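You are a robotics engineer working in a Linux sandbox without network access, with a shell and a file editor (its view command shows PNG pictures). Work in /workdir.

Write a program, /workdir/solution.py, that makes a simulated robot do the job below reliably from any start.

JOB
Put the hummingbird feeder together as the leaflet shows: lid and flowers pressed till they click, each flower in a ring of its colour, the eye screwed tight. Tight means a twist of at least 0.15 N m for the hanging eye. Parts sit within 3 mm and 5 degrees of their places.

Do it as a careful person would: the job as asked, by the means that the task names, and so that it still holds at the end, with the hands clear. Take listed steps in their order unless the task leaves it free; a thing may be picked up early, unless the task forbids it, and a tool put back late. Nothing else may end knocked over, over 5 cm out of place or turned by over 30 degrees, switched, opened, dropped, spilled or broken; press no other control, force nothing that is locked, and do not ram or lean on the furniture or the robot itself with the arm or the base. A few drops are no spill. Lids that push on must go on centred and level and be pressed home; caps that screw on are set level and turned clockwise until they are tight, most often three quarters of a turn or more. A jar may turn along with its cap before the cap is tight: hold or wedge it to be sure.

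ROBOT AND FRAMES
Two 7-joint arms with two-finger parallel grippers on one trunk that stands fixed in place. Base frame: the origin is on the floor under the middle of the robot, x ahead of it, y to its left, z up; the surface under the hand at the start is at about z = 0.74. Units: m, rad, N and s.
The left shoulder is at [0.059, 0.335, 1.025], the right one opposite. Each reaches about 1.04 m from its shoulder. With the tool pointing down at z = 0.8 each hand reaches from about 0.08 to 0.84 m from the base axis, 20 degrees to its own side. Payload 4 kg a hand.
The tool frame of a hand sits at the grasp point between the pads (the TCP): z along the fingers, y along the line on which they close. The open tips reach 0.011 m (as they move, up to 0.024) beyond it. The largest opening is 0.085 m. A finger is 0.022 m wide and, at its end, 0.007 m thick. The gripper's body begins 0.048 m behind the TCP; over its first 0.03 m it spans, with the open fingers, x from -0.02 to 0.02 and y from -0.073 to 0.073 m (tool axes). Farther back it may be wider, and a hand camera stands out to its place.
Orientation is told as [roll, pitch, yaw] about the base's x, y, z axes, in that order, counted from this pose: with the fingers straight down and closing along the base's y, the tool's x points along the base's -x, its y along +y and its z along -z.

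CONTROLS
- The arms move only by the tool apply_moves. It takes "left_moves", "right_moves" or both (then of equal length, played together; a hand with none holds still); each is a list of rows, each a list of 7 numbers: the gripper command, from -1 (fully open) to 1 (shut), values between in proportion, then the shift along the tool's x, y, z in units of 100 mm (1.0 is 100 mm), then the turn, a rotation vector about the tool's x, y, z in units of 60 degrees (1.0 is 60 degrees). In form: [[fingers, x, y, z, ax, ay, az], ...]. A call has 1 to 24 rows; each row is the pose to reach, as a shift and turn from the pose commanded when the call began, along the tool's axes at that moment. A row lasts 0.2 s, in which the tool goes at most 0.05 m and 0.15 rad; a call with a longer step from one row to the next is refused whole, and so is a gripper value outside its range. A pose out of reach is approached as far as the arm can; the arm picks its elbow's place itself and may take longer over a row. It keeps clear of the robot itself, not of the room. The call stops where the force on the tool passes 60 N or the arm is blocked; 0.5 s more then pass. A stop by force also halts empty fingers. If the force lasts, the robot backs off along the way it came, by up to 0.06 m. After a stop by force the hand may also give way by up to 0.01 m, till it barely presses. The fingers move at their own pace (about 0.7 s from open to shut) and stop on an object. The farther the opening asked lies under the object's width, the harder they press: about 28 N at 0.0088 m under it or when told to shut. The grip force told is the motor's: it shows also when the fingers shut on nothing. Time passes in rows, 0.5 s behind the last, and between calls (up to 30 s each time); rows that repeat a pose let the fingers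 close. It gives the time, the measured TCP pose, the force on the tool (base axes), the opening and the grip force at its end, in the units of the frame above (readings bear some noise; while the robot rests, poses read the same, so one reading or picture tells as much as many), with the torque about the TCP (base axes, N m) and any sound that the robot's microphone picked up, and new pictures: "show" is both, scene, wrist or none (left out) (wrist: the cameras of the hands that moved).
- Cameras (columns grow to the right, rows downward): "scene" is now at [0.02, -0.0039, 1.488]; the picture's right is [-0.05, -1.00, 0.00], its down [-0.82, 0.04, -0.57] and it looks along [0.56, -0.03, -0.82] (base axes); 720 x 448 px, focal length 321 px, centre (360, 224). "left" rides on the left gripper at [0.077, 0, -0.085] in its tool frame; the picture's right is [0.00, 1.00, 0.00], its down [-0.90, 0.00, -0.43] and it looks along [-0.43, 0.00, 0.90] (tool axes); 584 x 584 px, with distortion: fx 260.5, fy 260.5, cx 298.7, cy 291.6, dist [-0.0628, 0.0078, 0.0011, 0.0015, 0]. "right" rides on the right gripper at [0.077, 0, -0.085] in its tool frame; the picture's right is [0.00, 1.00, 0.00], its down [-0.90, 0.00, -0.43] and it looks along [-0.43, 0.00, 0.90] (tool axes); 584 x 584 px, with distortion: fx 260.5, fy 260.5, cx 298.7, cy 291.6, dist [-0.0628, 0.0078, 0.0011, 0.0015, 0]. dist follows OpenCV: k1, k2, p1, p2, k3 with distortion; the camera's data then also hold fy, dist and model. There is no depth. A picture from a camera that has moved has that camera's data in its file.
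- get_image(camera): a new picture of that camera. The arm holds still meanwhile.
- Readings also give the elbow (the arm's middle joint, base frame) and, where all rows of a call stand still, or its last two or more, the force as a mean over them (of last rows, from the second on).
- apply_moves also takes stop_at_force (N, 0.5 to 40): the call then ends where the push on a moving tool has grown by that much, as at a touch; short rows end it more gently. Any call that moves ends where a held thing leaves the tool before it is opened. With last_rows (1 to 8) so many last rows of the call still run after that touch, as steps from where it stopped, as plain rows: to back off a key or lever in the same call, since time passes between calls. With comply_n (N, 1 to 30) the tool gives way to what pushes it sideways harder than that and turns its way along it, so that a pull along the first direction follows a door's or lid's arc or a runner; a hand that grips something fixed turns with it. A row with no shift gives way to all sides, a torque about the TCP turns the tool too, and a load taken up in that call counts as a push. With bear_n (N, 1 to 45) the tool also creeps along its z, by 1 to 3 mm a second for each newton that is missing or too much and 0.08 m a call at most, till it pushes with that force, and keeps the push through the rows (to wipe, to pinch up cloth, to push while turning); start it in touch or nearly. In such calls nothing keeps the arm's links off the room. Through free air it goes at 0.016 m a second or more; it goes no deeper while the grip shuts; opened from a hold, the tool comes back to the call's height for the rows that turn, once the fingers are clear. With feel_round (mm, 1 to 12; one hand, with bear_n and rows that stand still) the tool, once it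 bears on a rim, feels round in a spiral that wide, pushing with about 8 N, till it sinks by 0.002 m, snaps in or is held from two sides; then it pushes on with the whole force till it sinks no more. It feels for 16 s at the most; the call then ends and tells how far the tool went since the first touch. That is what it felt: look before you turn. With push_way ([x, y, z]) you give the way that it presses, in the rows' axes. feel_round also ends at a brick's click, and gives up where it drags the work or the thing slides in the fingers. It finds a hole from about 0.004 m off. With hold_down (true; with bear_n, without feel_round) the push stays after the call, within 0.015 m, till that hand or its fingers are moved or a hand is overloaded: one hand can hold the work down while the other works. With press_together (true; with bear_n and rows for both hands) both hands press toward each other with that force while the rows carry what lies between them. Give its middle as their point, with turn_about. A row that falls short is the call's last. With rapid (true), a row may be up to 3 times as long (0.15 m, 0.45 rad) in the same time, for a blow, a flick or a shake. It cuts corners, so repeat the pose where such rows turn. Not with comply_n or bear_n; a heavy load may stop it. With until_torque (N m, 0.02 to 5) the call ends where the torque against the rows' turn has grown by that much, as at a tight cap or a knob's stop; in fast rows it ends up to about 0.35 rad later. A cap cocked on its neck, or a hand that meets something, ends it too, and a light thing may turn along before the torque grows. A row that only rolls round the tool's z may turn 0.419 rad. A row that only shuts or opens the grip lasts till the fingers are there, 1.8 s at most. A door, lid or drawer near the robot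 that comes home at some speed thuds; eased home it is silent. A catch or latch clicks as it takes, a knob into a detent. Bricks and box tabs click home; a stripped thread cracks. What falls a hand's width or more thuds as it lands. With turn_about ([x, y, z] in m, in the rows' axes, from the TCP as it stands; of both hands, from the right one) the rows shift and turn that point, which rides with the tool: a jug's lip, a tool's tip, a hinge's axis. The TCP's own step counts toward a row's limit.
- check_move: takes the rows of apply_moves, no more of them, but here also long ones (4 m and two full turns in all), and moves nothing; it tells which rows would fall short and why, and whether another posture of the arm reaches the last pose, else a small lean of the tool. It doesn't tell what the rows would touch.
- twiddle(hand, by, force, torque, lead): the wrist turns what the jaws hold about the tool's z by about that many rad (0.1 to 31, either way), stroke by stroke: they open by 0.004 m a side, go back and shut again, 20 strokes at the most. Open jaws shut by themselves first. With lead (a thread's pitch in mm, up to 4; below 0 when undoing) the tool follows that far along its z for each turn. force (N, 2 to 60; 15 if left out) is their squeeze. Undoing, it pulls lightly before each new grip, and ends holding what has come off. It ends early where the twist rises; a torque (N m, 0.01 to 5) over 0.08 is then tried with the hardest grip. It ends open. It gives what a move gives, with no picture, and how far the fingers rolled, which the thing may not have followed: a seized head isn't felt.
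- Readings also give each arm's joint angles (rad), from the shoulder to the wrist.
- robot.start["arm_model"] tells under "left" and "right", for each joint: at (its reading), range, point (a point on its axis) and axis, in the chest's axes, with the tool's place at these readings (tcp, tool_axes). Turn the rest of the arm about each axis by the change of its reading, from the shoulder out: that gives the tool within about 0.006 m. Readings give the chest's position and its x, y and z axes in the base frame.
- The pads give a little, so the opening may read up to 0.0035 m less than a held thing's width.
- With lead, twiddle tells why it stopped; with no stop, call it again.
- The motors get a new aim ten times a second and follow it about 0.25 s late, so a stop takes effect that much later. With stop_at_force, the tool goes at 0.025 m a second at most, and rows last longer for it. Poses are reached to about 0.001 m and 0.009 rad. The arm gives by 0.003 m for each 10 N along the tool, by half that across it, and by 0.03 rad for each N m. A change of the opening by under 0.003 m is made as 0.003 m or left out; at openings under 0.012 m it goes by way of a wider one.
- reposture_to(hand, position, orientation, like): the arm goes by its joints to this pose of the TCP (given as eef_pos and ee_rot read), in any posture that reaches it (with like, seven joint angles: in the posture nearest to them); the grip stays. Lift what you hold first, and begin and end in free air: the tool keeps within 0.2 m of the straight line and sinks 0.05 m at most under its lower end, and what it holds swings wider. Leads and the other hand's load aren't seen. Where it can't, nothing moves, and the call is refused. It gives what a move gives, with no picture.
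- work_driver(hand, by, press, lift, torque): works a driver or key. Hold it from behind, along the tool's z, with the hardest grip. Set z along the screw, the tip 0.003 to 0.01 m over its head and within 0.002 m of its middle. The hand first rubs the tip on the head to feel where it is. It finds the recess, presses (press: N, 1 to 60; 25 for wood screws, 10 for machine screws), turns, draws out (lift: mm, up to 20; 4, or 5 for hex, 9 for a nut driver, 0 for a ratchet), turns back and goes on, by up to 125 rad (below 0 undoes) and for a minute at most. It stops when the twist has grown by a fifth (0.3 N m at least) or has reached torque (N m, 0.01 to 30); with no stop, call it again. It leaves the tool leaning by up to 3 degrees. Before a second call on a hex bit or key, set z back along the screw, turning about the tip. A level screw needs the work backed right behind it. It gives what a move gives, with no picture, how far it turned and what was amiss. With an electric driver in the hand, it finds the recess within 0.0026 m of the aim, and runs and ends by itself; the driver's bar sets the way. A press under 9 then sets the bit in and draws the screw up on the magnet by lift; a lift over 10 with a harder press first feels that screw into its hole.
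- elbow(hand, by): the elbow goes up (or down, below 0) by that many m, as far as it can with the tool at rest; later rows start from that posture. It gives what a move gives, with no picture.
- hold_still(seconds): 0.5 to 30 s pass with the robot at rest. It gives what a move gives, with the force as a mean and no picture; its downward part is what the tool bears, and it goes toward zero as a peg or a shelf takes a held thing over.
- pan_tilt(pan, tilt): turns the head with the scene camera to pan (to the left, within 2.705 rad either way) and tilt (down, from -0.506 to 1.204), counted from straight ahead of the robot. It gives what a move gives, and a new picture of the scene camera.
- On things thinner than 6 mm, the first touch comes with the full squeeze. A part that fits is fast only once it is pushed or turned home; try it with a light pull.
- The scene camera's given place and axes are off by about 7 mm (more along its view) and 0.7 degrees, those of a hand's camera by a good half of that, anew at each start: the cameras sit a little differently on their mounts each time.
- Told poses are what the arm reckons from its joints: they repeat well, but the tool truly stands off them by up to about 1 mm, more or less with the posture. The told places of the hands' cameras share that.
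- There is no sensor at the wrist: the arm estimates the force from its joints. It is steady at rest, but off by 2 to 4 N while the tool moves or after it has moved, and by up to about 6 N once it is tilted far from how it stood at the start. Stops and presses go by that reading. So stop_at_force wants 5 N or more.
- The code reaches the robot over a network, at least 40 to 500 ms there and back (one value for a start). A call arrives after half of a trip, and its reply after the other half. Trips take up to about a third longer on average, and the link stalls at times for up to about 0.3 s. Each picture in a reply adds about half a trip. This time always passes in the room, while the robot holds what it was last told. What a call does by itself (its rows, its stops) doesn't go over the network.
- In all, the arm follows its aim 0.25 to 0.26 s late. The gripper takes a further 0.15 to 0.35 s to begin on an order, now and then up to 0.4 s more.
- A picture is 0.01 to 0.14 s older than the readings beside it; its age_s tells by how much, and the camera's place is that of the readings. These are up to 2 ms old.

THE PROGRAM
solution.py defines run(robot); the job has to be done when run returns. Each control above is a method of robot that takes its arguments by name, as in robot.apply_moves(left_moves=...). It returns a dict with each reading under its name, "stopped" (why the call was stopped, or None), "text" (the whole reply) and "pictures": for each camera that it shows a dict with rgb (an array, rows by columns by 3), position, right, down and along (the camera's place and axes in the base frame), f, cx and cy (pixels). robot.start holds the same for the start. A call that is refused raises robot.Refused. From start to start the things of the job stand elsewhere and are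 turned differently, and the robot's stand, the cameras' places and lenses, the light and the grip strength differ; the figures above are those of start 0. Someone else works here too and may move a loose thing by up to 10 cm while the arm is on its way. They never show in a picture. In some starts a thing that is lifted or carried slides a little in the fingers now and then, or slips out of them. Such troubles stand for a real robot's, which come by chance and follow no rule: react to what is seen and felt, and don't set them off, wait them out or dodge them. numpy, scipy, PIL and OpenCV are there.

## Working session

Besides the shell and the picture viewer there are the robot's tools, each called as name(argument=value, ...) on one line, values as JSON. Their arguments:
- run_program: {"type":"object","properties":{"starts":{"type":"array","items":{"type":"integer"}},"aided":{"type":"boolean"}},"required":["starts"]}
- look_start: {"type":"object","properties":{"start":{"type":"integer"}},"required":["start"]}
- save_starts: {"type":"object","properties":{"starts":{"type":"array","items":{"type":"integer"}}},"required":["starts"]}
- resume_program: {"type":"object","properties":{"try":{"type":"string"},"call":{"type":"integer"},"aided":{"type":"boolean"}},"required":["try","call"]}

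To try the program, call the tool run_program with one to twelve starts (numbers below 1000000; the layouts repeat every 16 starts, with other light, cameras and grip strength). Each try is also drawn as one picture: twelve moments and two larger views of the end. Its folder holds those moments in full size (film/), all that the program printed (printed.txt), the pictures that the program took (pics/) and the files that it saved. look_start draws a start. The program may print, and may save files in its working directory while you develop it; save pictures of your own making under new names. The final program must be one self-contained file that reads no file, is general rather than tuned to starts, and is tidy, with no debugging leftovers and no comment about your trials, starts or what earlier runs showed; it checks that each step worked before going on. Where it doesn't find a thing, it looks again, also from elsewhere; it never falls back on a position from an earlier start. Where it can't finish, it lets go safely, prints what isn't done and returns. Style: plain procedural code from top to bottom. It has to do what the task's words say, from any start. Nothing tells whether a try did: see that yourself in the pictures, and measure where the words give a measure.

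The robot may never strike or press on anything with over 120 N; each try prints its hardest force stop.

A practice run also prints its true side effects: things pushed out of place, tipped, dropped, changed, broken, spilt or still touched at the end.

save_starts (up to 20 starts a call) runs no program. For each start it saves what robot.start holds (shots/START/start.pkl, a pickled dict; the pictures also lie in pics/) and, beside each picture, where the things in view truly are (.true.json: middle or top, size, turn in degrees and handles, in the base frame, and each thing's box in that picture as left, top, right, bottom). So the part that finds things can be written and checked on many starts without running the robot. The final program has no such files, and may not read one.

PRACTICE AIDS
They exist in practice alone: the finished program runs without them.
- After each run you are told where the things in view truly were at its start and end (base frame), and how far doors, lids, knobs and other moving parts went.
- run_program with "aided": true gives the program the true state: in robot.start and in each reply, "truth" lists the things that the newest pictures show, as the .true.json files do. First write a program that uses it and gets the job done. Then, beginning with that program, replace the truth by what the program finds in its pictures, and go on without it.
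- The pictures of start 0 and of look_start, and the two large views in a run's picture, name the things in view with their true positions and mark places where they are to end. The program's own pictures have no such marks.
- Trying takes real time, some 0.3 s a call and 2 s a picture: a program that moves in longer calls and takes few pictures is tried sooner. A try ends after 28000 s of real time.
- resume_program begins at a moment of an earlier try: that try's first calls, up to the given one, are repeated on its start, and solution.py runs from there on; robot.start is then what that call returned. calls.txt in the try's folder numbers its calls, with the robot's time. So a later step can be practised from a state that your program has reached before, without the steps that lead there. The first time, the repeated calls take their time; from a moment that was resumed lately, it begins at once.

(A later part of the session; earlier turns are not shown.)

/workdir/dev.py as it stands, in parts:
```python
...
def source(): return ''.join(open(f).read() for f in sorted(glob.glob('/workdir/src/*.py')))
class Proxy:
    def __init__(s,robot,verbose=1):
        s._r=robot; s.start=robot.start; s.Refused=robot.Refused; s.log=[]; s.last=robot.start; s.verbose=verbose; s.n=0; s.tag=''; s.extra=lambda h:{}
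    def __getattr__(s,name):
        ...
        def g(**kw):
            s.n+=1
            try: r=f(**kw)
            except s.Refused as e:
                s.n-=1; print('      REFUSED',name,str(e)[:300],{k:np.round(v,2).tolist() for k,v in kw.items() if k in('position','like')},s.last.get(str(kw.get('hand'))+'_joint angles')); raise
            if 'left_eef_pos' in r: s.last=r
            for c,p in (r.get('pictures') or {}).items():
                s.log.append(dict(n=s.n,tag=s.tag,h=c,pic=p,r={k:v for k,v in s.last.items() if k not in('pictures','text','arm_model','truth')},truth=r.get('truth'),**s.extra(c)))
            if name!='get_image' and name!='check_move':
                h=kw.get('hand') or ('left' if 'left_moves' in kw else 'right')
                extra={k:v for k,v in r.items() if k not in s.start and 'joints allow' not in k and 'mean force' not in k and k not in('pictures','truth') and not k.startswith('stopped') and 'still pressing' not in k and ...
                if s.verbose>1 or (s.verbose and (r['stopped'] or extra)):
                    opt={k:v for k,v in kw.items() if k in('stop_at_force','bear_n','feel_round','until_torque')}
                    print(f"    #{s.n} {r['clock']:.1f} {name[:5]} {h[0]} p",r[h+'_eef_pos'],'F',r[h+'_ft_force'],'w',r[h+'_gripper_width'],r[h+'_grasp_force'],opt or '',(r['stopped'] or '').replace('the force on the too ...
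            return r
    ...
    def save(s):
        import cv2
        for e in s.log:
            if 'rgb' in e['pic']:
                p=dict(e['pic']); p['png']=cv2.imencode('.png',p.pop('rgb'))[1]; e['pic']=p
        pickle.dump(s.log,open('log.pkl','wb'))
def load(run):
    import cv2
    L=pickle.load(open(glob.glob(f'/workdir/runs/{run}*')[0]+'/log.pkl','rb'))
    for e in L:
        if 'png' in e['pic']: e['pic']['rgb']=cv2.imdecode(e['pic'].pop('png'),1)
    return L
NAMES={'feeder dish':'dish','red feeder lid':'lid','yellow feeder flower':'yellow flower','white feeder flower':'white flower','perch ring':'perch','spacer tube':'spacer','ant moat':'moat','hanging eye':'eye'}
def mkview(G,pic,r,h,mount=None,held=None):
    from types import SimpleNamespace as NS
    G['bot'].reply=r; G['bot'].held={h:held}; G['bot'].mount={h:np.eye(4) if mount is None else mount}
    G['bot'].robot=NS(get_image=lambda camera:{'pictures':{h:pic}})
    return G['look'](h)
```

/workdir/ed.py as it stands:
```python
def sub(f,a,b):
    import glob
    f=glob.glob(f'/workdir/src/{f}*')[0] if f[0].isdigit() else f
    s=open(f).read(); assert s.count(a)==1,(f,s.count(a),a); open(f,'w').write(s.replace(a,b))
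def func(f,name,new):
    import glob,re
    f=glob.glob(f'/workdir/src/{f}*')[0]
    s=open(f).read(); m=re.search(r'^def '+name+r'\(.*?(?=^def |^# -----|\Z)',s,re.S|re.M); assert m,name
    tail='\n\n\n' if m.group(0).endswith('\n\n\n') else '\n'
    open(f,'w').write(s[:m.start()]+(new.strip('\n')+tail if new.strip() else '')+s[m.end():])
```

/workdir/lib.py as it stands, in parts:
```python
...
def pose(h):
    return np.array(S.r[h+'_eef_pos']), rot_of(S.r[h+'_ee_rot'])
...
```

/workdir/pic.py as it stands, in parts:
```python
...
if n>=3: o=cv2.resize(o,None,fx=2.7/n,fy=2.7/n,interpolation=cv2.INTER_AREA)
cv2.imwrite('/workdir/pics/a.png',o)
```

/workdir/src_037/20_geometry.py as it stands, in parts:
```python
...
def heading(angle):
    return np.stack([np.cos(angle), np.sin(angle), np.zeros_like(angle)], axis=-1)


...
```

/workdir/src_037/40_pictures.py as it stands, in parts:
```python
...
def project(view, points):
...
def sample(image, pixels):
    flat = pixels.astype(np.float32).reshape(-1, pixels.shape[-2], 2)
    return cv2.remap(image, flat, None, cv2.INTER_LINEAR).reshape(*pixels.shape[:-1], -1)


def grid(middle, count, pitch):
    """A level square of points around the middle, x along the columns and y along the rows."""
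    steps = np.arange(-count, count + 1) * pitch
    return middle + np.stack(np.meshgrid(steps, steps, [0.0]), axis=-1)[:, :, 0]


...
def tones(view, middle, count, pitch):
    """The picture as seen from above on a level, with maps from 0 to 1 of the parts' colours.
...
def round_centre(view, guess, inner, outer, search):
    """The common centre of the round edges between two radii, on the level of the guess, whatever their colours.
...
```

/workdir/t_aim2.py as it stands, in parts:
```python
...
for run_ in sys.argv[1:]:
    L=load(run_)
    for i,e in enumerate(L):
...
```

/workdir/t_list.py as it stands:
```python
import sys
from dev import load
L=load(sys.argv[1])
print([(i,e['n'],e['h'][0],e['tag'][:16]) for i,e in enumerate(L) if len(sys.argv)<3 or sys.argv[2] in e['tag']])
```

```bash
cd /workdir && for s in 2 11; do grep -m1 -B7 -A3 "hardest press" runs/038_start$s/log.txt | cut -c1-420;  done; grep -n "^32[2-9]" runs/038_start2/calls.txt | cut -c1-300; grep -h "leant" runs/*/printed.txt runs/*/log.txt | cut -c1-300
```

```text
     match yellow flower 0.923 tilt 180 z 0.7441
     match white flower 0.859 tilt 53 z 0.7400
     match eye 0.892 tilt 0 z 0.7400
  examine True yellow flower at [ 0.366 -0.06   0.753] tilt 180 turn 0 | err [ 0.3 -0.3  0.5] true tilt 180 yaw 130.0
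  pick left b45 l0
  again yellow flower at [ 0.365 -0.063  0.753] tilt 180 turn 0 | err [-1.  -2.5  0.5] true tilt 180 yaw 130.0
  width 0.0092
    #326 706.4 apply l p [0.5322, 0.0891, 0.9826] F [-0.9, 0.1, 2.8] w 0.0092 39.7  stopped in row 14 (left hand): the arm was blocked (upper arm on something outside) {'the left upper arm leant on something, up to 47 N': '', 'hardest press of base, trunk or arm so far': '42 N'}
     CARRY FAILED left False [0.5322 0.0891 0.9826] [0.55   0.1054 0.9925] b4 l10 b1 l14 [-0.84, 1.747, -1.716, 1.833, 0.661, 0.593, -0.356]
    #327 707.5 apply l p [0.5328, 0.0893, 1.0005] F [-1.1, -0.3, 0.9] w 0.0092 39.8   {'hardest press of base, trunk or arm so far': '42 N'}
    #328 714.0 repos l p [0.5499, 0.1055, 0.9998] F [0.3, 0.0, 1.9] w 0.0092 39.2   {'hardest press of base, trunk or arm so far': '42 N'}
     match white flower 0.882 tilt 180 z 0.7463
     match eye 0.894 tilt 0 z 0.7400
  examine True yellow flower at [0.597 0.062 0.753] tilt 180 turn 0 | err [1.1 0.5 0.5] true tilt 180 yaw 110.0
  pick left b45 l0
  again yellow flower at [0.597 0.061 0.753] tilt 180 turn 0 | err [ 0.5 -0.6  0.5] true tilt 180 yaw 110.0
  width 0.0093
    #313 678.8 apply l p [0.5533, 0.1044, 0.9884] F [-1.1, 1.7, -0.2] w 0.0093 41.9  stopped in row 15 (left hand): the arm was blocked (upper arm on something outside) {'the left upper arm leant on something, up to 28 N': ''}
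    #314 679.9 apply l p [0.5539, 0.1086, 0.9947] F [-1.9, 3.7, 1.3] w 0.0093 42.1  stopped in row 2 (left hand): the arm was blocked (upper arm on something outside) {'the left upper arm leant on something, up to 56 N': '', 'hardest press of base, trunk or arm so far': '53 N'}
Trouble: the left hand was stopped: stopped in row 2 (left hand): the arm was blocked (upper arm on something outside); the commanded pose is now the measured one.
     CARRY FAILED left False [0.5539 0.1086 0.9947] [0.4801 0.12   0.92  ] b2 l14 b-135 l0 [-0.834, 1.777, -1.709, 1.689, 0.408, 0.717, -0.01]
    #315 687.3 repos l p [0.4802, 0.1201, 0.9999] F [-0.6, 0.7, -1.2] w 0.0093 41.1   {'the left upper arm leant on something, up to 15 N': '', 'hardest press of base, trunk or arm so far': '53 N'}
322:322 696.2 s apply_moves
323:323 697.9 s apply_moves
324:324 699.6 s apply_moves
325:325 701.2 s apply_moves
326:326 706.4 s apply_moves
327:327 707.5 s apply_moves
328:328 714.0 s reposture_to
329:329 715.1 s apply_moves
    #313 678.8 apply l p [0.5533, 0.1044, 0.9884] F [-1.1, 1.7, -0.2] w 0.0093 41.9  stopped in row 15 (left hand): the arm was blocked (upper arm on something outside) {'the left upper arm leant on something, up to 28 N': ''}
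    #314 679.9 apply l p [0.5539, 0.1086, 0.9947] F [-1.9, 3.7, 1.3] w 0.0093 42.1  stopped in row 2 (left hand): the arm was blocked (upper arm on something outside) {'the left upper arm leant on something, up to 56 N': '', 'hardest press of base, trunk or arm so far': '53 N'}
    #315 687.3 repos l p [0.4802, 0.1201, 0.9999] F [-0.6, 0.7, -1.2] w 0.0093 41.1   {'the left upper arm leant on something, up to 15 N': '', 'hardest press of base, trunk or arm so far': '53 N'}
    #326 706.4 apply l p [0.5322, 0.0891, 0.9826] F [-0.9, 0.1, 2.8] w 0.0092 39.7  stopped in row 14 (left hand): the arm was blocked (upper arm on something outside) {'the left upper arm leant on something, up to 47 N': '', 'hardest press of base, trunk or arm so far': '42 N'}
```

```bash
cd /workdir && cat > crop.py <<'E'
# crop.py RUN:idx:kind ... -> enlarged crops round the true place of that kind
import sys,cv2,numpy as np
from dev import *
exec(source())
ims=[];cache={}
for a in sys.argv[1:]:
    run_,idx,kind=a.split(':'); L=cache.setdefault(run_,load(run_+'/'))
    for i in idx.split(','):
        e=L[int(i)]; v=mkview(globals(),e['pic'],e['r'],e['h'],e.get('mount'))
        T=[t for t in e['truth'] if NAMES.get(t['name'])==kind.replace('_',' ')]
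        c=np.array(min(T,key=lambda t:norm(np.array(t['centre'][:2])-v.pose[:2,3]))['centre']) if T else np.append(v.pose[:2,3],.75)
        u=project(v,c); R=int(os.environ.get('R',60))
        im=cv2.getRectSubPix(e['pic']['rgb'],(2*R,2*R),tuple(map(float,u)))[::-1,::-1,::-1]
        im=cv2.resize(im,(330,330),interpolation=cv2.INTER_CUBIC); cv2.putText(im,f"{run_[4:]} {i} {e['tag']}",(3,322),0,0.5,(255,255,0),1); ims.append(im)
n=4
while len(ims)%n: ims.append(ims[0]*0)
cv2.imwrite('pics/a.png',np.vstack([np.hstack(ims[i:i+n]) for i in range(0,len(ims),n)]))
E
python3 t_list.py 038_start6/ moat; python3 t_list.py 038_start7/ moat; python3 t_list.py 038_start2/ moat;  python3 t_list.py 038_start1/ eye; python3 t_list.py 038_start8/ spacer;  python3 t_list.py 038_start4/ perch; python3 t_list.py 038_start5/ perch
```

```text
Traceback (most recent call last):
  File "/workdir/t_list.py", line 3, in <module>
    L=load(sys.argv[1])
  File "/workdir/dev.py", line 34, in load
    L=pickle.load(open(glob.glob(f'/workdir/runs/{run}*')[0]+'/log.pkl','rb'))
                  ~~~~^^^^^^^^^^^^^^^^^^^^^^^^^^^^^^^^^^^^^^^^^^^^^^^^^^^^^^^
NotADirectoryError: [Errno 20] Not a directory: '/workdir/runs/038_start6/log.txt/log.pkl'
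Traceback (most recent call last):
  File "/workdir/t_list.py", line 3, in <module>
    L=load(sys.argv[1])
  File "/workdir/dev.py", line 34, in load
    L=pickle.load(open(glob.glob(f'/workdir/runs/{run}*')[0]+'/log.pkl','rb'))
                  ~~~~^^^^^^^^^^^^^^^^^^^^^^^^^^^^^^^^^^^^^^^^^^^^^^^^^^^^^^^
NotADirectoryError: [Errno 20] Not a directory: '/workdir/runs/038_start7/state_371.pkl/log.pkl'
Traceback (most recent call last):
  File "/workdir/t_list.py", line 3, in <module>
    L=load(sys.argv[1])
  File "/workdir/dev.py", line 34, in load
    L=pickle.load(open(glob.glob(f'/workdir/runs/{run}*')[0]+'/log.pkl','rb'))
                  ~~~~^^^^^^^^^^^^^^^^^^^^^^^^^^^^^^^^^^^^^^^^^^^^^^^^^^^^^^^
NotADirectoryError: [Errno 20] Not a directory: '/workdir/runs/038_start2/log.txt/log.pkl'
Traceback (most recent call last):
  File "/workdir/t_list.py", line 3, in <module>
    L=load(sys.argv[1])
  File "/workdir/dev.py", line 34, in load
    L=pickle.load(open(glob.glob(f'/workdir/runs/{run}*')[0]+'/log.pkl','rb'))
                  ~~~~^^^^^^^^^^^^^^^^^^^^^^^^^^^^^^^^^^^^^^^^^^^^^^^^^^^^^^^
NotADirectoryError: [Errno 20] Not a directory: '/workdir/runs/038_start1/log.txt/log.pkl'
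Traceback (most recent call last):
  File "/workdir/t_list.py", line 3, in <module>
    L=load(sys.argv[1])
  File "/workdir/dev.py", line 34, in load
    L=pickle.load(open(glob.glob(f'/workdir/runs/{run}*')[0]+'/log.pkl','rb'))
                  ~~~~^^^^^^^^^^^^^^^^^^^^^^^^^^^^^^^^^^^^^^^^^^^^^^^^^^^^^^^
NotADirectoryError: [Errno 20] Not a directory: '/workdir/runs/038_start8/log.txt/log.pkl'
Traceback (most recent call last):
  File "/workdir/t_list.py", line 3, in <module>
    L=load(sys.argv[1])
  File "/workdir/dev.py", line 34, in load
    L=pickle.load(open(glob.glob(f'/workdir/runs/{run}*')[0]+'/log.pkl','rb'))
                  ~~~~^^^^^^^^^^^^^^^^^^^^^^^^^^^^^^^^^^^^^^^^^^^^^^^^^^^^^^^
NotADirectoryError: [Errno 20] Not a directory: '/workdir/runs/038_start4/state_95.pkl/log.pkl'
Traceback (most recent call last):
  File "/workdir/t_list.py", line 3, in <module>
    L=load(sys.argv[1])
  File "/workdir/dev.py", line 34, in load
    L=pickle.load(open(glob.glob(f'/workdir/runs/{run}*')[0]+'/log.pkl','rb'))
                  ~~~~^^^^^^^^^^^^^^^^^^^^^^^^^^^^^^^^^^^^^^^^^^^^^^^^^^^^^^^
NotADirectoryError: [Errno 20] Not a directory: '/workdir/runs/038_start5/log.txt/log.pkl'
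```

```bash
cd /workdir && python3 - <<'E'
from ed import *
sub('/workdir/dev.py',"glob.glob(f'/workdir/runs/{run}*')[0]+'/log.pkl'","sorted(glob.glob(f'/workdir/runs/{run}*'))[0]+'/log.pkl'")
sub('/workdir/crop.py',"load(run_+'/')","load(run_)")
# trace of all replies
sub('/workdir/dev.py',"            if 'left_eef_pos' in r: s.last=r\n","            if 'left_eef_pos' in r: s.last=r; s.trace.append((s.n,name,s.tag,{k:v for k,v in r.items() if k.endswith(('elbow','angles','eef_pos','ee_rot'))}))\n")
sub('/workdir/dev.py',"s.log=[];","s.log=[]; s.trace=[];")
sub('/workdir/dev.py',"        pickle.dump(s.log,open('log.pkl','wb'))","        pickle.dump(s.log,open('log.pkl','wb')); pickle.dump(s.trace,open('trace.pkl','wb'))")
sub('/workdir/dev.py',"and 'still pressing' not in k","and 'still pressing' not in k and 'hardest press' not in k")
E
python3 t_list.py 038_start6 moat; python3 t_list.py 038_start7 moat; python3 t_list.py 038_start2 moat;  python3 t_list.py 038_start1 eye; python3 t_list.py 038_start8 spacer;  python3 t_list.py 038_start4 perch; python3 t_list.py 038_start5 perch
```

```text
[(128, 673, 'r', 'examine moat'), (129, 675, 'r', 'examine moat'), (130, 681, 'r', 'again moat'), (137, 713, 'l', 'confirm moat'), (138, 715, 'l', 'confirm moat'), (139, 719, 'l', 'confirm moat'), (140, 721, 'l', 'confirm moat'), (141, 727, 'r', 'examine moat'), (142, 729, 'r', 'examine moat'), (143, 735, 'r', 'again moat'), (144, 741, 'r', 'aim moat'), (145, 744, 'r', 'aim moat'), (152, 772, 'l', 'confirm moat'), (153, 774, 'l', 'confirm moat'), (154, 778, 'l', 'confirm moat'), (155, 780, 'l', 'confirm moat'), (156, 784, 'l', 'examine moat'), (157, 786, 'l', 'examine moat'), (158, 792, 'l', 'again moat'), (159, 798, 'l', 'aim moat'), (160, 803, 'l', 'aim moat'), (161, 816, 'l',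 'confirm moat'), (162, 818, 'l', 'confirm moat'), (169, 844, 'l', 'confirm moat'), (170, 846, 'l', 'confirm moat'), (171, 850, 'l', 'confirm moat'), (172, 852, 'l', 'confirm moat')]
[(111, 607, 'l', 'examine moat'), (112, 609, 'l', 'examine moat'), (113, 615, 'l', 'again moat'), (114, 621, 'l', 'aim moat'), (121, 654, 'r', 'confirm moat'), (122, 656, 'r', 'confirm moat'), (123, 660, 'r', 'examine moat'), (124, 662, 'r', 'examine moat'), (125, 668, 'r', 'again moat'), (126, 674, 'r', 'aim moat'), (127, 677, 'r', 'aim moat'), (128, 691, 'r', 'confirm moat'), (129, 693, 'r', 'confirm moat'), (136, 717, 'l', 'confirm moat'), (137, 719, 'l', 'confirm moat'), (138, 725, 'r', 'confirm moat'), (139, 727, 'r', 'confirm moat'), (162, 807, 'l', 'confirm moat'), (163, 809, 'l', 'confirm moat'), (164, 815, 'r', 'confirm moat'), (165, 817, 'r', 'confirm moat')]
[(165, 818, 'r', 'examine moat'), (166, 820, 'r', 'examine moat'), (167, 826, 'r', 'again moat'), (168, 832, 'r', 'aim moat'), (169, 835, 'r', 'aim moat'), (176, 863, 'l', 'confirm moat'), (177, 865, 'l', 'confirm moat'), (178, 871, 'r', 'confirm moat'), (179, 873, 'r', 'confirm moat'), (180, 879, 'l', 'examine moat'), (181, 881, 'l', 'examine moat'), (182, 887, 'l', 'again moat'), (183, 895, 'l', 'aim moat'), (184, 901, 'l', 'aim moat'), (185, 915, 'r', 'confirm moat'), (186, 917, 'r', 'confirm moat'), (193, 944, 'r', 'confirm moat'), (194, 946, 'r', 'confirm moat'), (217, 1028, 'r', 'confirm moat'), (218, 1030, 'r', 'confirm moat')]
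[(130, 660, 'r', 'examine eye'), (131, 662, 'r', 'examine eye'), (132, 668, 'r', 'again eye'), (139, 704, 'r', 'confirm eye'), (140, 706, 'r', 'confirm eye'), (157, 766, 'r', 'examine eye'), (158, 768, 'r', 'examine eye'), (165, 794, 'r', 'confirm eye'), (166, 796, 'r', 'confirm eye'), (183, 856, 'r', 'examine eye'), (184, 858, 'r', 'examine eye'), (191, 884, 'r', 'confirm eye'), (192, 886, 'r', 'confirm eye'), (209, 944, 'l', 'examine eye'), (210, 946, 'l', 'examine eye')]
[(92, 495, 'r', 'examine spacer'), (93, 497, 'r', 'examine spacer'), (94, 501, 'r', 'examine spacer'), (95, 503, 'r', 'examine spacer'), (96, 509, 'r', 'again spacer'), (97, 515, 'r', 'aim spacer'), (98, 518, 'r', 'aim spacer'), (105, 549, 'r', 'confirm spacer'), (106, 551, 'r', 'confirm spacer'), (107, 555, 'r', 'examine spacer'), (108, 557, 'r', 'examine spacer'), (125, 615, 'l', 'examine spacer'), (126, 617, 'l', 'examine spacer'), (133, 645, 'r', 'confirm spacer'), (134, 647, 'r', 'confirm spacer'), (135, 651, 'r', 'examine spacer'), (136, 653, 'r', 'examine spacer'), (153, 711, 'l', 'examine spacer'), (154, 713, 'l', 'examine spacer'), (161, 741, 'r', 'confirm spacer'), (162, 743, 'r', 'confirm spacer'), (163, 747, 'r', 'examine spacer'), (164, 749, 'r', 'examine spacer'), (165, 753, 'r', 'examine spacer'), (166, 755, 'r', 'examine spacer'), (183, 813, 'l', 'examine spacer'), (184, 815, 'l', 'examine spacer')]
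[(139, 688, 'r', 'examine perch'), (140, 690, 'r', 'examine perch'), (141, 696, 'r', 'again perch'), (142, 702, 'r', 'aim perch'), (149, 734, 'r', 'confirm perch'), (150, 736, 'r', 'confirm perch'), (151, 742, 'l', 'examine perch'), (152, 744, 'l', 'examine perch'), (159, 772, 'r', 'confirm perch'), (160, 774, 'r', 'confirm perch'), (161, 780, 'l', 'examine perch'), (162, 782, 'l', 'examine perch'), (169, 810, 'r', 'confirm perch'), (170, 812, 'r', 'confirm perch'), (171, 818, 'l', 'examine perch'), (172, 820, 'l', 'examine perch')]
[(105, 551, 'r', 'examine perch'), (106, 553, 'r', 'examine perch'), (107, 561, 'l', 'again perch'), (108, 567, 'l', 'aim perch'), (115, 598, 'l', 'confirm perch'), (116, 600, 'l', 'confirm perch'), (117, 604, 'l', 'examine perch'), (118, 606, 'l', 'examine perch'), (125, 632, 'l', 'confirm perch'), (126, 634, 'l', 'confirm perch'), (127, 638, 'l', 'examine perch'), (128, 640, 'l', 'examine perch'), (135, 666, 'l', 'confirm perch'), (136, 668, 'l', 'confirm perch'), (137, 672, 'l', 'examine perch'), (138, 674, 'l', 'examine perch')]
```

```bash
cd /workdir && R=45 python3 crop.py 038_start6:128,129,156,157:moat 038_start7:111,112,123,124:moat 038_start2:165,166,180,181:moat; cp pics/a.png pics/b.png; R=130 python3 crop.py 038_start4:151,152,149,150:perch 038_start5:117,118,115,116:perch 038_start1:139,140:eye 038_start8:105,106:spacer
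```

```text
(no output)
```

View /workdir/pics/b.png

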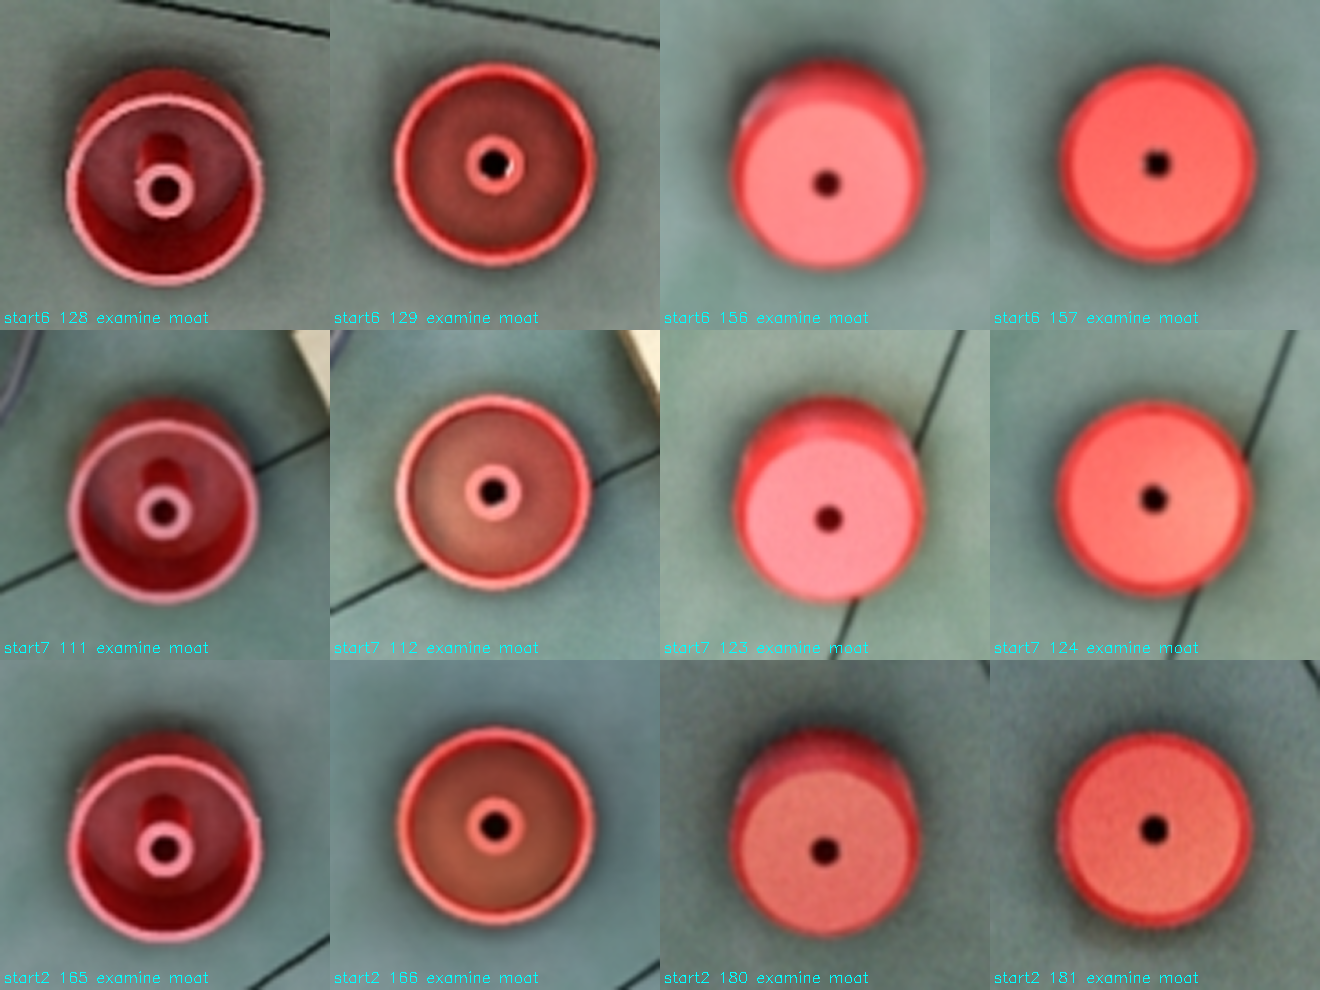

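View /workdir/pics/a.png

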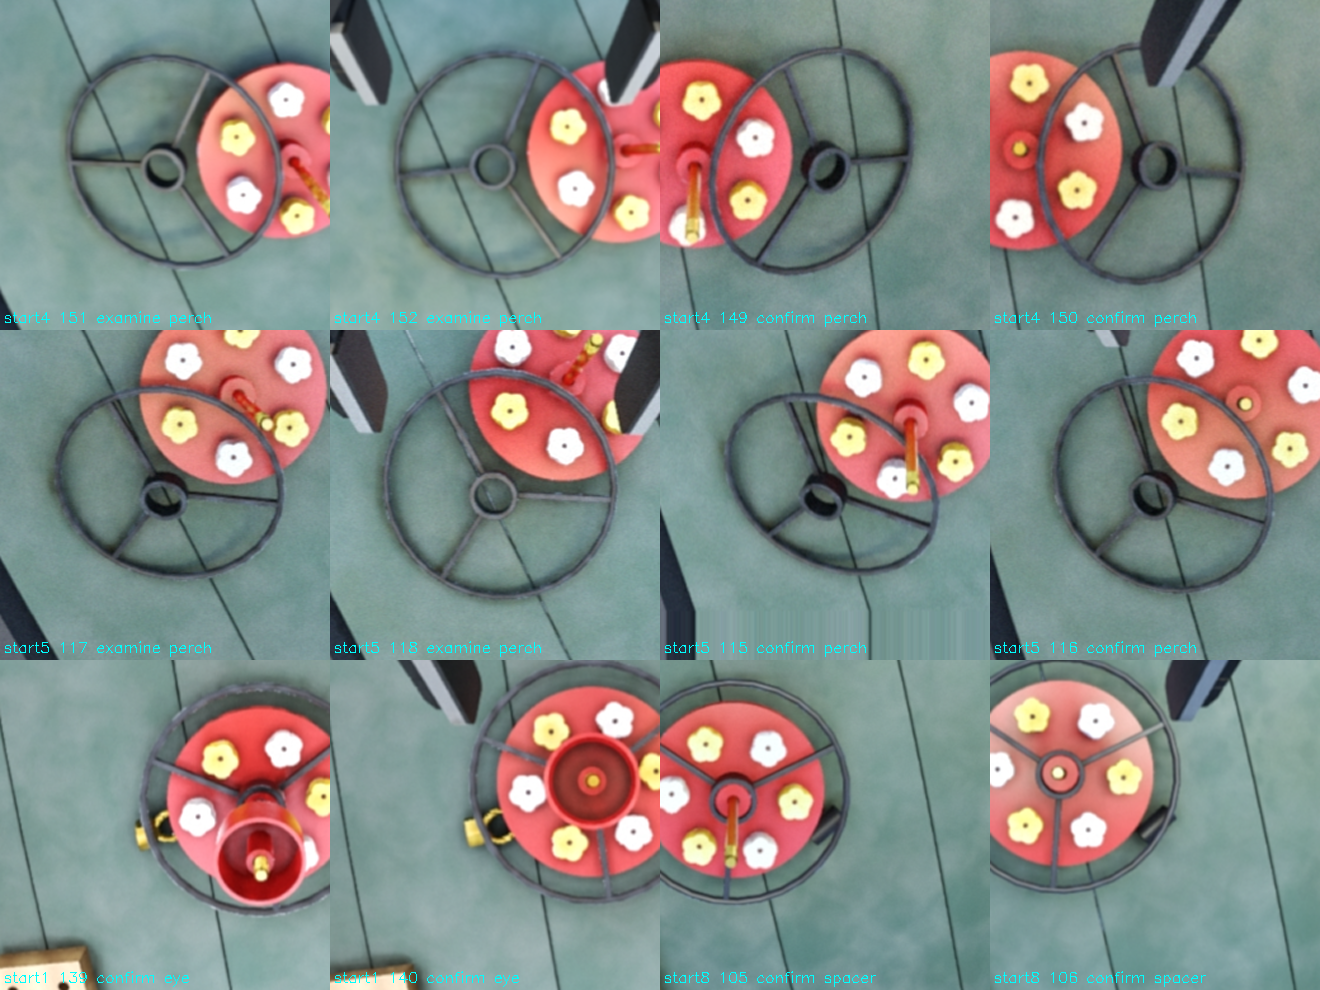

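```bash
cd /workdir && grep -v "XX" runs/038_start0/log.txt | sed -n "/DROP ('yel/,\$p" | cut -c1-170 | head -18; echo; grep -v "match " runs/038_start4/log.txt | sed -n "/DROP ('yel/,/== #.* white/p" | grep -v survey | cut -c1-170 | head -60; python3 t_list.py 038_start4 "yellow" | cut -c1-1800; python3 t_list.py 038_start0 "yellow" | cut -c1-900
```

```text
  DROP ('yellow flower', 'rise') [ 0.6486 -0.0485  0.9203]
    #152 345.3 apply l p [0.6485, -0.0485, 0.9203] F [-2.3, -0.4, 0.4] w 0.0316 0.1   {'heard': 'thud'}
Trouble: the yellow flower slipped out of the left hand.
== #154 t=349 yellow flower
  survey  [('perch', 0.56, -0.29), ('eye', 0.5, -0.13), ('spacer', 0.5, -0.44), ('white ', 0.74, -0.16), ('moat', 0.76, -0.25), ('white ', 0.62, 0.19), ('yellow', 0.69, -
  on feeder False 000000
     match yellow flower 0.901 tilt 180 z 0.7455
     match white flower 0.857 tilt 53 z 0.7400
     match eye 0.758 tilt 0 z 0.7400
  examine True yellow flower at [ 0.692 -0.003  0.753] tilt 180 turn 0 | err [-2.2  0.9  0.5] true tilt 180 yaw 98.0
  pick right b0 l17
  again yellow flower at [ 0.693 -0.004  0.753] tilt 180 turn 0 | err [-0.9 -0.   0.5] true tilt 180 yaw 98.0
  width 0.0093
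     CARRY FAILED left False [0.5504 0.0386 1.0029] [0.4095 0.1019 0.92  ] b177 l-30 b-60 l0 [-0.382, 0.979, -0.567, 1.693, -1.236, 1.143, -1.676]
  held yellow flower at [0.408 0.102 0.894] tilt 0 turn -151 | err [-1.5  0.9 -0.2] true tilt 0 yaw 110.0 moved [-0.3  1.   0. ]
  aim left b-60 l0 lid at [0.447 0.035 0.778] tilt 0 turn -1 | err [-1.6  1.   0. ] true tilt 0 yaw 0.0
    #228 538.6 apply l p [0.4234, 0.0778, 0.8046] F [-1.5, -1.3, 2.3] w 0.0257 27.5 {'stop_at_force': 7} stopped in row 6 (left hand): FORCE 
  lower above 1.5

  DROP ('yellow flower', 'rise') [ 0.7099 -0.0253  0.9204]
    #145 361.0 apply r p [0.7098, -0.0253, 0.92] F [0.4, 1.4, 0.5] w 0.0316 0.1   {'heard': 'thud'}
Trouble: the yellow flower slipped out of the right hand.
== #147 t=364 yellow flower
  on feeder False 000000
  examine True yellow flower at [0.691 0.035 0.75 ] tilt 53 turn -118 | err [ 3.2 -3.5 -2.5] true tilt 180 yaw 152.0
  pick left b152 l-32
  again yellow flower at [0.687 0.038 0.75 ] tilt 53 turn -118 | err [-1.4 -0.5 -2.5] true tilt 180 yaw 152.0
Trouble: the left hand didn't get the yellow flower.
== #195 t=489 yellow flower
  on feeder False 000000
  examine True yellow flower at [0.798 0.192 0.752] tilt 0 turn 0 | err [ 0.3 -1.2  0.5] true tilt 0 yaw 21.0
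  pick left b0 l20
  again yellow flower at [0.798 0.192 0.752] tilt 0 turn 0 | err [-0.1 -1.3  0.5] true tilt 0 yaw 21.0
  width 0.0258
  held yellow flower at [0.443 0.002 0.891] tilt 0 turn -30 | err [-0.  -1.4  0.6] true tilt 0 yaw -9.0 moved [-0.7 -0.7 -0. ]
  aim left b-29 l20 lid at [ 0.499 -0.032  0.778] tilt 0 turn 15 | err [-0.7 -1.7  0. ] true tilt 0 yaw 15.0
    #257 641.0 apply l p [0.4599, 0.0067, 0.8073] F [0.4, 0.8, 2.5] w 0.0258 23.1 {'stop_at_force': 7} stopped in row 6 (left hand): FORCE 
  lower above 1.9
    #258 642.8 apply l p [0.46, 0.0074, 0.8059] F [-0.5, 0.9, 0.5] w 0.0258 22.6 {'stop_at_force': 18} stopped in row 4 (left hand): FORCE {'heard': 'snap'}
    #259 644.5 apply l p [0.4602, 0.0067, 0.8058] F [0.1, 2.0, 2.1] w 0.0258 23.2 {'stop_at_force': 18} stopped in row 4 (left hand): FORCE 
  on feeder yellow flower at [0.465 0.005 0.777] tilt 0 turn 0 | err [ 0.1 -0.4 -0. ] true tilt 0 yaw -9.0 001000
The yellow flower is in place.
== #269 t=668 yellow flower
  examine True yellow flower at [0.693 0.034 0.75 ] tilt 53 turn -117 | err [ 2.8 -3.1 -2.5] true tilt 180 yaw 151.0
  pick right b153 l-32
  again yellow flower at [0.689 0.037 0.75 ] tilt 53 turn -117 | err [-0.6 -0.4 -2.5] true tilt 180 yaw 151.0
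Trouble: the right hand didn't get the yellow flower.
== #291 t=732 yellow flower
  on feeder False 001000
  examine True yellow flower at [0.699 0.353 0.752] tilt 0 turn 0 | err [ 0.4 -0.3  0.5] true tilt 0 yaw -40.0
  pick left b0 l0
  again yellow flower at [0.7   0.353 0.752] tilt 0 turn 0 | err [ 0.8 -0.4  0.5] true tilt 0 yaw -40.0
  width 0.0258
  held yellow flower at [ 0.424 -0.051  0.895] tilt 0 turn 15 | err [-0.8 -0.5  0.7] true tilt 2 yaw -25.0 moved [-1.1 -0.2  0. ]
  aim left b14 l0 lid at [ 0.499 -0.032  0.778] tilt 0 turn 15 | err [-0.9 -0.9  0. ] true tilt 0 yaw 15.0
    #349 878.0 apply l p [0.5492, -0.0192, 0.8045] F [1.8, 0.0, 1.0] w 0.0258 22.5 {'stop_at_force': 7} stopped in row 6 (left hand): FORCE 
  lower above 1.2
    #350 880.0 apply l p [0.5491, -0.0191, 0.8029] F [1.4, 0.9, 2.1] w 0.0258 23.1 {'stop_at_force': 18} stopped in row 5 (left hand): FORCE {'heard': 'snap'}
    #351 881.8 apply l p [0.5504, -0.0194, 0.8028] F [1.9, 1.5, 2.2] w 0.0255 22.7 {'stop_at_force': 18} stopped in row 4 (left hand): FORCE 
  on feeder yellow flower at [ 0.551 -0.019  0.777] tilt 0 turn 0 | err [ 0.8 -0.2 -0. ] true tilt 0 yaw -25.0 101000
The yellow flower is in place.
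== #361 t=906 yellow flower
  examine True yellow flower at [0.696 0.034 0.75 ] tilt 53 turn -103 | err [ 4.2 -1.6 -2.5] true tilt 180 yaw 152.0
  pick right b166 l-14
  again yellow flower at [0.693 0.035 0.75 ] tilt 53 turn -103 | err [ 1.5 -0.9 -2.5] true tilt 180 yaw 152.0
Trouble: the right hand didn't get the yellow flower.
== #383 t=968 yellow flower
  on feeder False 101000
  examine True yellow flower at [0.697 0.034 0.75 ] tilt 53 turn -103 | err [ 3.6 -1.7 -2.5] true tilt 180 yaw 150.0
  pick right b167 l-14
  again yellow flower at [0.694 0.035 0.75 ] tilt 53 turn -103 | err [ 1.  -1.  -2.5] true tilt 180 yaw 150.0
Trouble: the right hand didn't get the yellow flower.
== #433 t=1110 yellow flower
  on feeder False 101000
  examine True yellow flower at [0.693 0.034 0.753] tilt 180 turn 0 | err [-0.4 -0.6  0.5] true tilt 180 yaw 150.0
  pick left b0 l17
  again yellow flower at [0.693 0.034 0.753] tilt 180 turn 0 | err [-0.4 -0.6  0.5] true tilt 180 yaw 150.0
  width 0.0092
     CARRY FAILED right False [ 0.5361 -0.037   1.0124] [ 0.4985 -0.1468  0.92  ] b-148 l-38 b88 l38 [-0.379, 0.639, -0.747, 1.707, -0.709, 0.749, -2.049]
[(31, 131, 'r', 'examine yellow f'), (32, 133, 'r', 'examine yellow f'), (33, 139, 'r', 'again yellow flo'), (40, 174, 'r', 'confirm yellow f'), (41, 176, 'r', 'confirm yellow f'), (42, 182, 'l', 'examine yellow f'), (43, 184, 'l', 'examine yellow f'), (44, 190, 'l', 'again yellow flo'), (51, 224, 'r', 'confirm yellow f'), (52, 226, 'r', 'confirm yellow f'), (53, 232, 'l', 'examine yellow f'), (54, 234, 'l', 'examine yellow f'), (55, 240, 'l', 'again yellow flo'), (56, 248, 'l', 'aim yellow flowe'), (57, 251, 'l', 'aim yellow flowe'), (58, 267, 'r', 'confirm yellow f'), (59, 269, 'r', 'confirm yellow f'), (60, 276, 'l', 'examine yellow f'),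 (61, 278, 'l', 'examine yellow f'), (62, 286, 'r', 'again yellow flo'), (69, 318, 'r', 'confirm yellow f'), (70, 320, 'r', 'confirm yellow f'), (71, 326, 'l', 'examine yellow f'), (72, 328, 'l', 'examine yellow f'), (73, 334, 'l', 'again yellow flo'), (74, 340, 'l', 'aim yellow flowe'), (75, 343, 'l', 'aim yellow flowe'), (76, 359, 'r', 'confirm yellow f'), (77, 361, 'r', 'confirm yellow f'), (78, 368, 'l', 'examine yellow f'), (79, 370, 'l', 'examine yellow f'), (80, 378, 'r', 'again yellow flo'), (87, 410, 'r', 'confirm yellow f'), (88, 412, 'r', 'confirm yellow f'), (89, 418, 'l', 'examine yellow f'), (90, 420, 'l', 'examine yellow f'), (91, 428, 'r', 'again yellow flo'), (98, 460, 'r', 'confirm yellow f'), (99, 462, 'r', 'confirm yellow f'), (100, 468, 'l', 'examine yellow f'), (101, 470, 'l', 'examine yellow f'), (102, 476, 'l', 'again yellow flo'), (103, 496, 'r', 'aim yellow flowe'), (104, 501, 'r', 'aim yellow flowe'), (105, 514, 'r', 'confirm yellow f'), (106, 516, 'r', 'confirm yellow f')]
[(33, 136, 'r', 'examine yellow f'), (34, 138, 'r', 'examine yellow f'), (35, 146, 'l', 'again yellow flo'), (42, 181, 'l', 'confirm yellow f'), (43, 183, 'l', 'confirm yellow f'), (44, 187, 'l', 'examine yellow f'), (45, 189, 'l', 'examine yellow f'), (46, 197, 'r', 'again yellow flo'), (47, 219, 'l', 'aim yellow flowe'), (48, 222, 'l', 'aim yellow flowe'), (49, 237, 'l', 'confirm yellow f'), (50, 239, 'l', 'confirm yellow f'), (51, 246, 'r', 'examine yellow f'), (52, 248, 'r', 'examine yellow f'), (59, 272, 'l', 'confirm yellow f'), (60, 274, 'l', 'confirm yellow f'), (61, 278, 'l', 'confirm yellow f'), (62, 280, 'l', 'confirm yellow f'), (63, 286, 'r', 'examine yellow f'), (64, 288, 'r', 'examine yellow f'), (71, 312, 'l', 'confirm yellow f'), (72, 314, 'l', 'confirm yellow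 f'), (73, 318, 'l', 'confirm yellow f'), (74, 320, 'l', 'confirm yellow f'), (75, 326, 'r', 'examine yellow f'),
```

```bash
cd /workdir && R=28 python3 crop.py 038_start4:42,43,60,61,78,79,100,101:yellow_flower 038_start0:44,45,51,52:yellow_flower; grep "examine\|match" runs/038_start4/log.txt | grep -B3 "tilt 53 turn" | cut -c1-120 | head -12;  grep "examine" runs/038_start0/log.txt | tail -3 | cut -c1-150
```

```text
     match yellow flower 0.892 tilt 53 z 0.7400
     match white flower 0.827 tilt 53 z 0.7439
     match eye 0.878 tilt 0 z 0.7400
  examine True yellow flower at [0.691 0.035 0.75 ] tilt 53 turn -118 | err [ 3.2 -3.5 -2.5] true tilt 180 yaw 152.0
--
     match yellow flower 0.888 tilt 53 z 0.7400
     match white flower 0.820 tilt 53 z 0.7400
     match eye 0.881 tilt 0 z 0.7400
  examine True yellow flower at [0.693 0.034 0.75 ] tilt 53 turn -117 | err [ 2.8 -3.1 -2.5] true tilt 180 yaw 151.0
--
     match yellow flower 0.883 tilt 53 z 0.7400
     match white flower 0.822 tilt 53 z 0.7400
  examine True yellow flower at [ 0.716 -0.049  0.75 ] tilt 53 turn 58 | err [-0.7 -0.3  0.5] true tilt 58 yaw -12.0
  examine True yellow flower at [ 0.716 -0.049  0.75 ] tilt 53 turn 66 | err [-0.6 -0.5  0.5] true tilt 58 yaw -12.0
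  examine True yellow flower at [ 0.716 -0.049  0.75 ] tilt 53 turn 58 | err [-0.6 -0.   0.5] true tilt 58 yaw -12.0
```

View /workdir/pics/a.png

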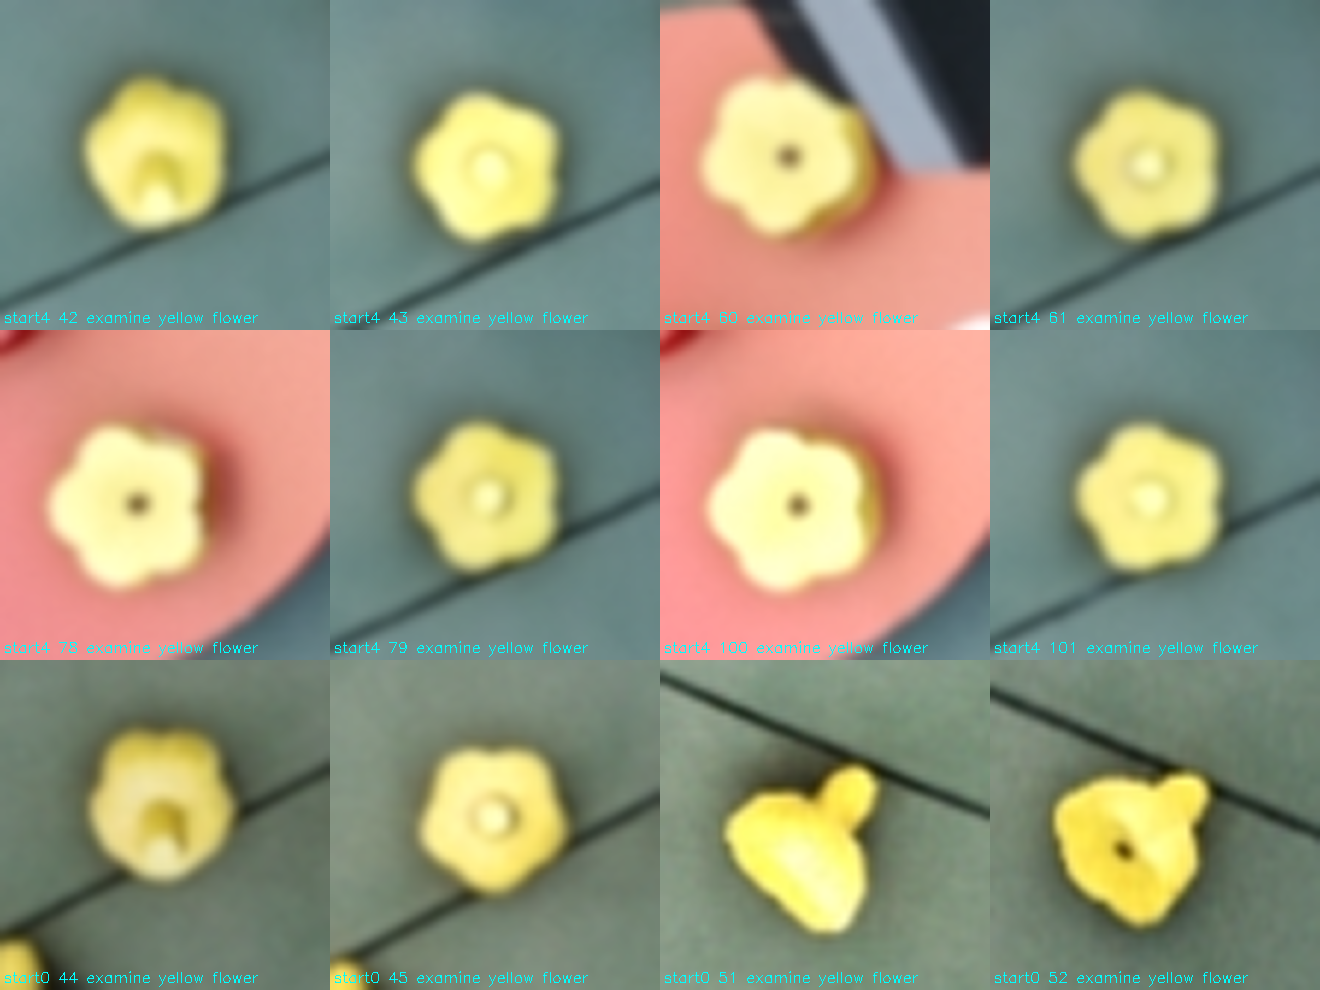

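```bash
cd /workdir && cat > t_cues.py <<'E'
from dev import *
exec(source())
F=[];M=[]
for r in sorted(glob.glob('runs/03[1-8]*/log.pkl')):
    name=r.split('/')[1]
    try: L=pickle.load(open(r,'rb'))
    except Exception: continue
    for i,e in enumerate(L):
        if not e['tag'].startswith('examine') or not e['truth'] or e['h']=='scene': continue
        cam=np.array(e['pic']['position'])
        for t in e['truth']:
            k=NAMES.get(t['name'])
            if k in FLOWERS+('moat',) and norm(np.array(t['centre'][:2])-cam[:2])<0.02 and (t['centre'][2]<0.765):
                if 'png' in e['pic']: e['pic']['rgb']=cv2.imdecode(e['pic'].pop('png'),1)
                v=mkview(globals(),e['pic'],e['r'],e['h'],e.get('mount'))
                c=np.array(t['centre'])
                if k=='moat':
                    p=round_centre(v,np.append(c[:2],TABLE+.024),.025,.0295,.005)[0]
                    a=np.median(sample(v.image,project(v,p+np.array([.0062,.017])[:,None,None]*heading(ALL_ROUND))),axis=1)
                    M.append((t['tilt'],*(a[0]-a[1])[:3],name,i))
                else:
                    l=tones(v,np.append(c[:2],TABLE+.016),45,.001)['light']
                    m=norm(grid(np.zeros(3),45,1.),axis=2)<7.5
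                    F.append((t['tilt'],k[0],np.median(l[m])-l[m].min(),l[m].min(),name,i))
pickle.dump((F,M),open('/tmp/cues.pkl','wb'))
for lo,hi in((0,10),(10,70),(70,130),(130,181)):
  for k in 'yw':
    a=np.array([f[2:4] for f in F if lo<=f[0]<hi and f[1]==k])
    if len(a): print(lo,k,len(a),np.percentile(a[:,0],[0,5,50,95,100]),np.percentile(a[:,1],[0,5,50,95,100]))
for lo,hi in((0,10),(130,181)):
    a=np.array([f[1:4] for f in M if lo<=f[0]<hi]); print(len(a),np.percentile(a,[0,5,50,95,100],axis=0).T)
E
python3 t_cues.py
```

```text
0 y 141 [1.0819 1.3597 2.0386 2.5403 2.9615] [-0.9699 -0.7215 -0.2673  0.2466  0.343 ]
0 w 143 [1.0814 1.4093 2.1376 2.6533 2.9002] [-0.725  -0.6546 -0.1691  0.3559  0.5516]
10 y 5 [1.9883 2.0043 2.09   2.235  2.2517] [-0.4399 -0.4106 -0.1112 -0.0882 -0.0834]
10 w 8 [1.3812 1.5903 2.2827 2.5472 2.5838] [-1.1656 -1.0875 -0.3101  0.3626  0.6276]
70 y 1 [2.7455 2.7455 2.7455 2.7455 2.7455] [-0.8429 -0.8429 -0.8429 -0.8429 -0.8429]
70 w 2 [2.4441 2.4443 2.4461 2.4478 2.448 ] [-0.9594 -0.9307 -0.672  -0.4133 -0.3846]
130 y 16 [0.2191 0.234  0.5231 1.0395 1.3817] [0.3879 0.5125 1.0116 1.5774 1.5818]
130 w 6 [0.1865 0.1983 0.4128 0.7064 0.711 ] [0.8302 0.8494 1.3625 1.7372 1.7642]
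41 [[0.388  0.6516 1.237  1.672  1.7533]
 [0.2116 0.2751 0.6809 0.9608 1.2031]
 [0.3153 0.3501 0.7912 1.0802 1.2578]]
3 [[-0.2536 -0.2454 -0.1721 -0.1307 -0.1261]
 [ 0.0051  0.0064  0.018   0.0599  0.0645]
 [ 0.0111  0.0122  0.0224  0.0591  0.0632]]
```

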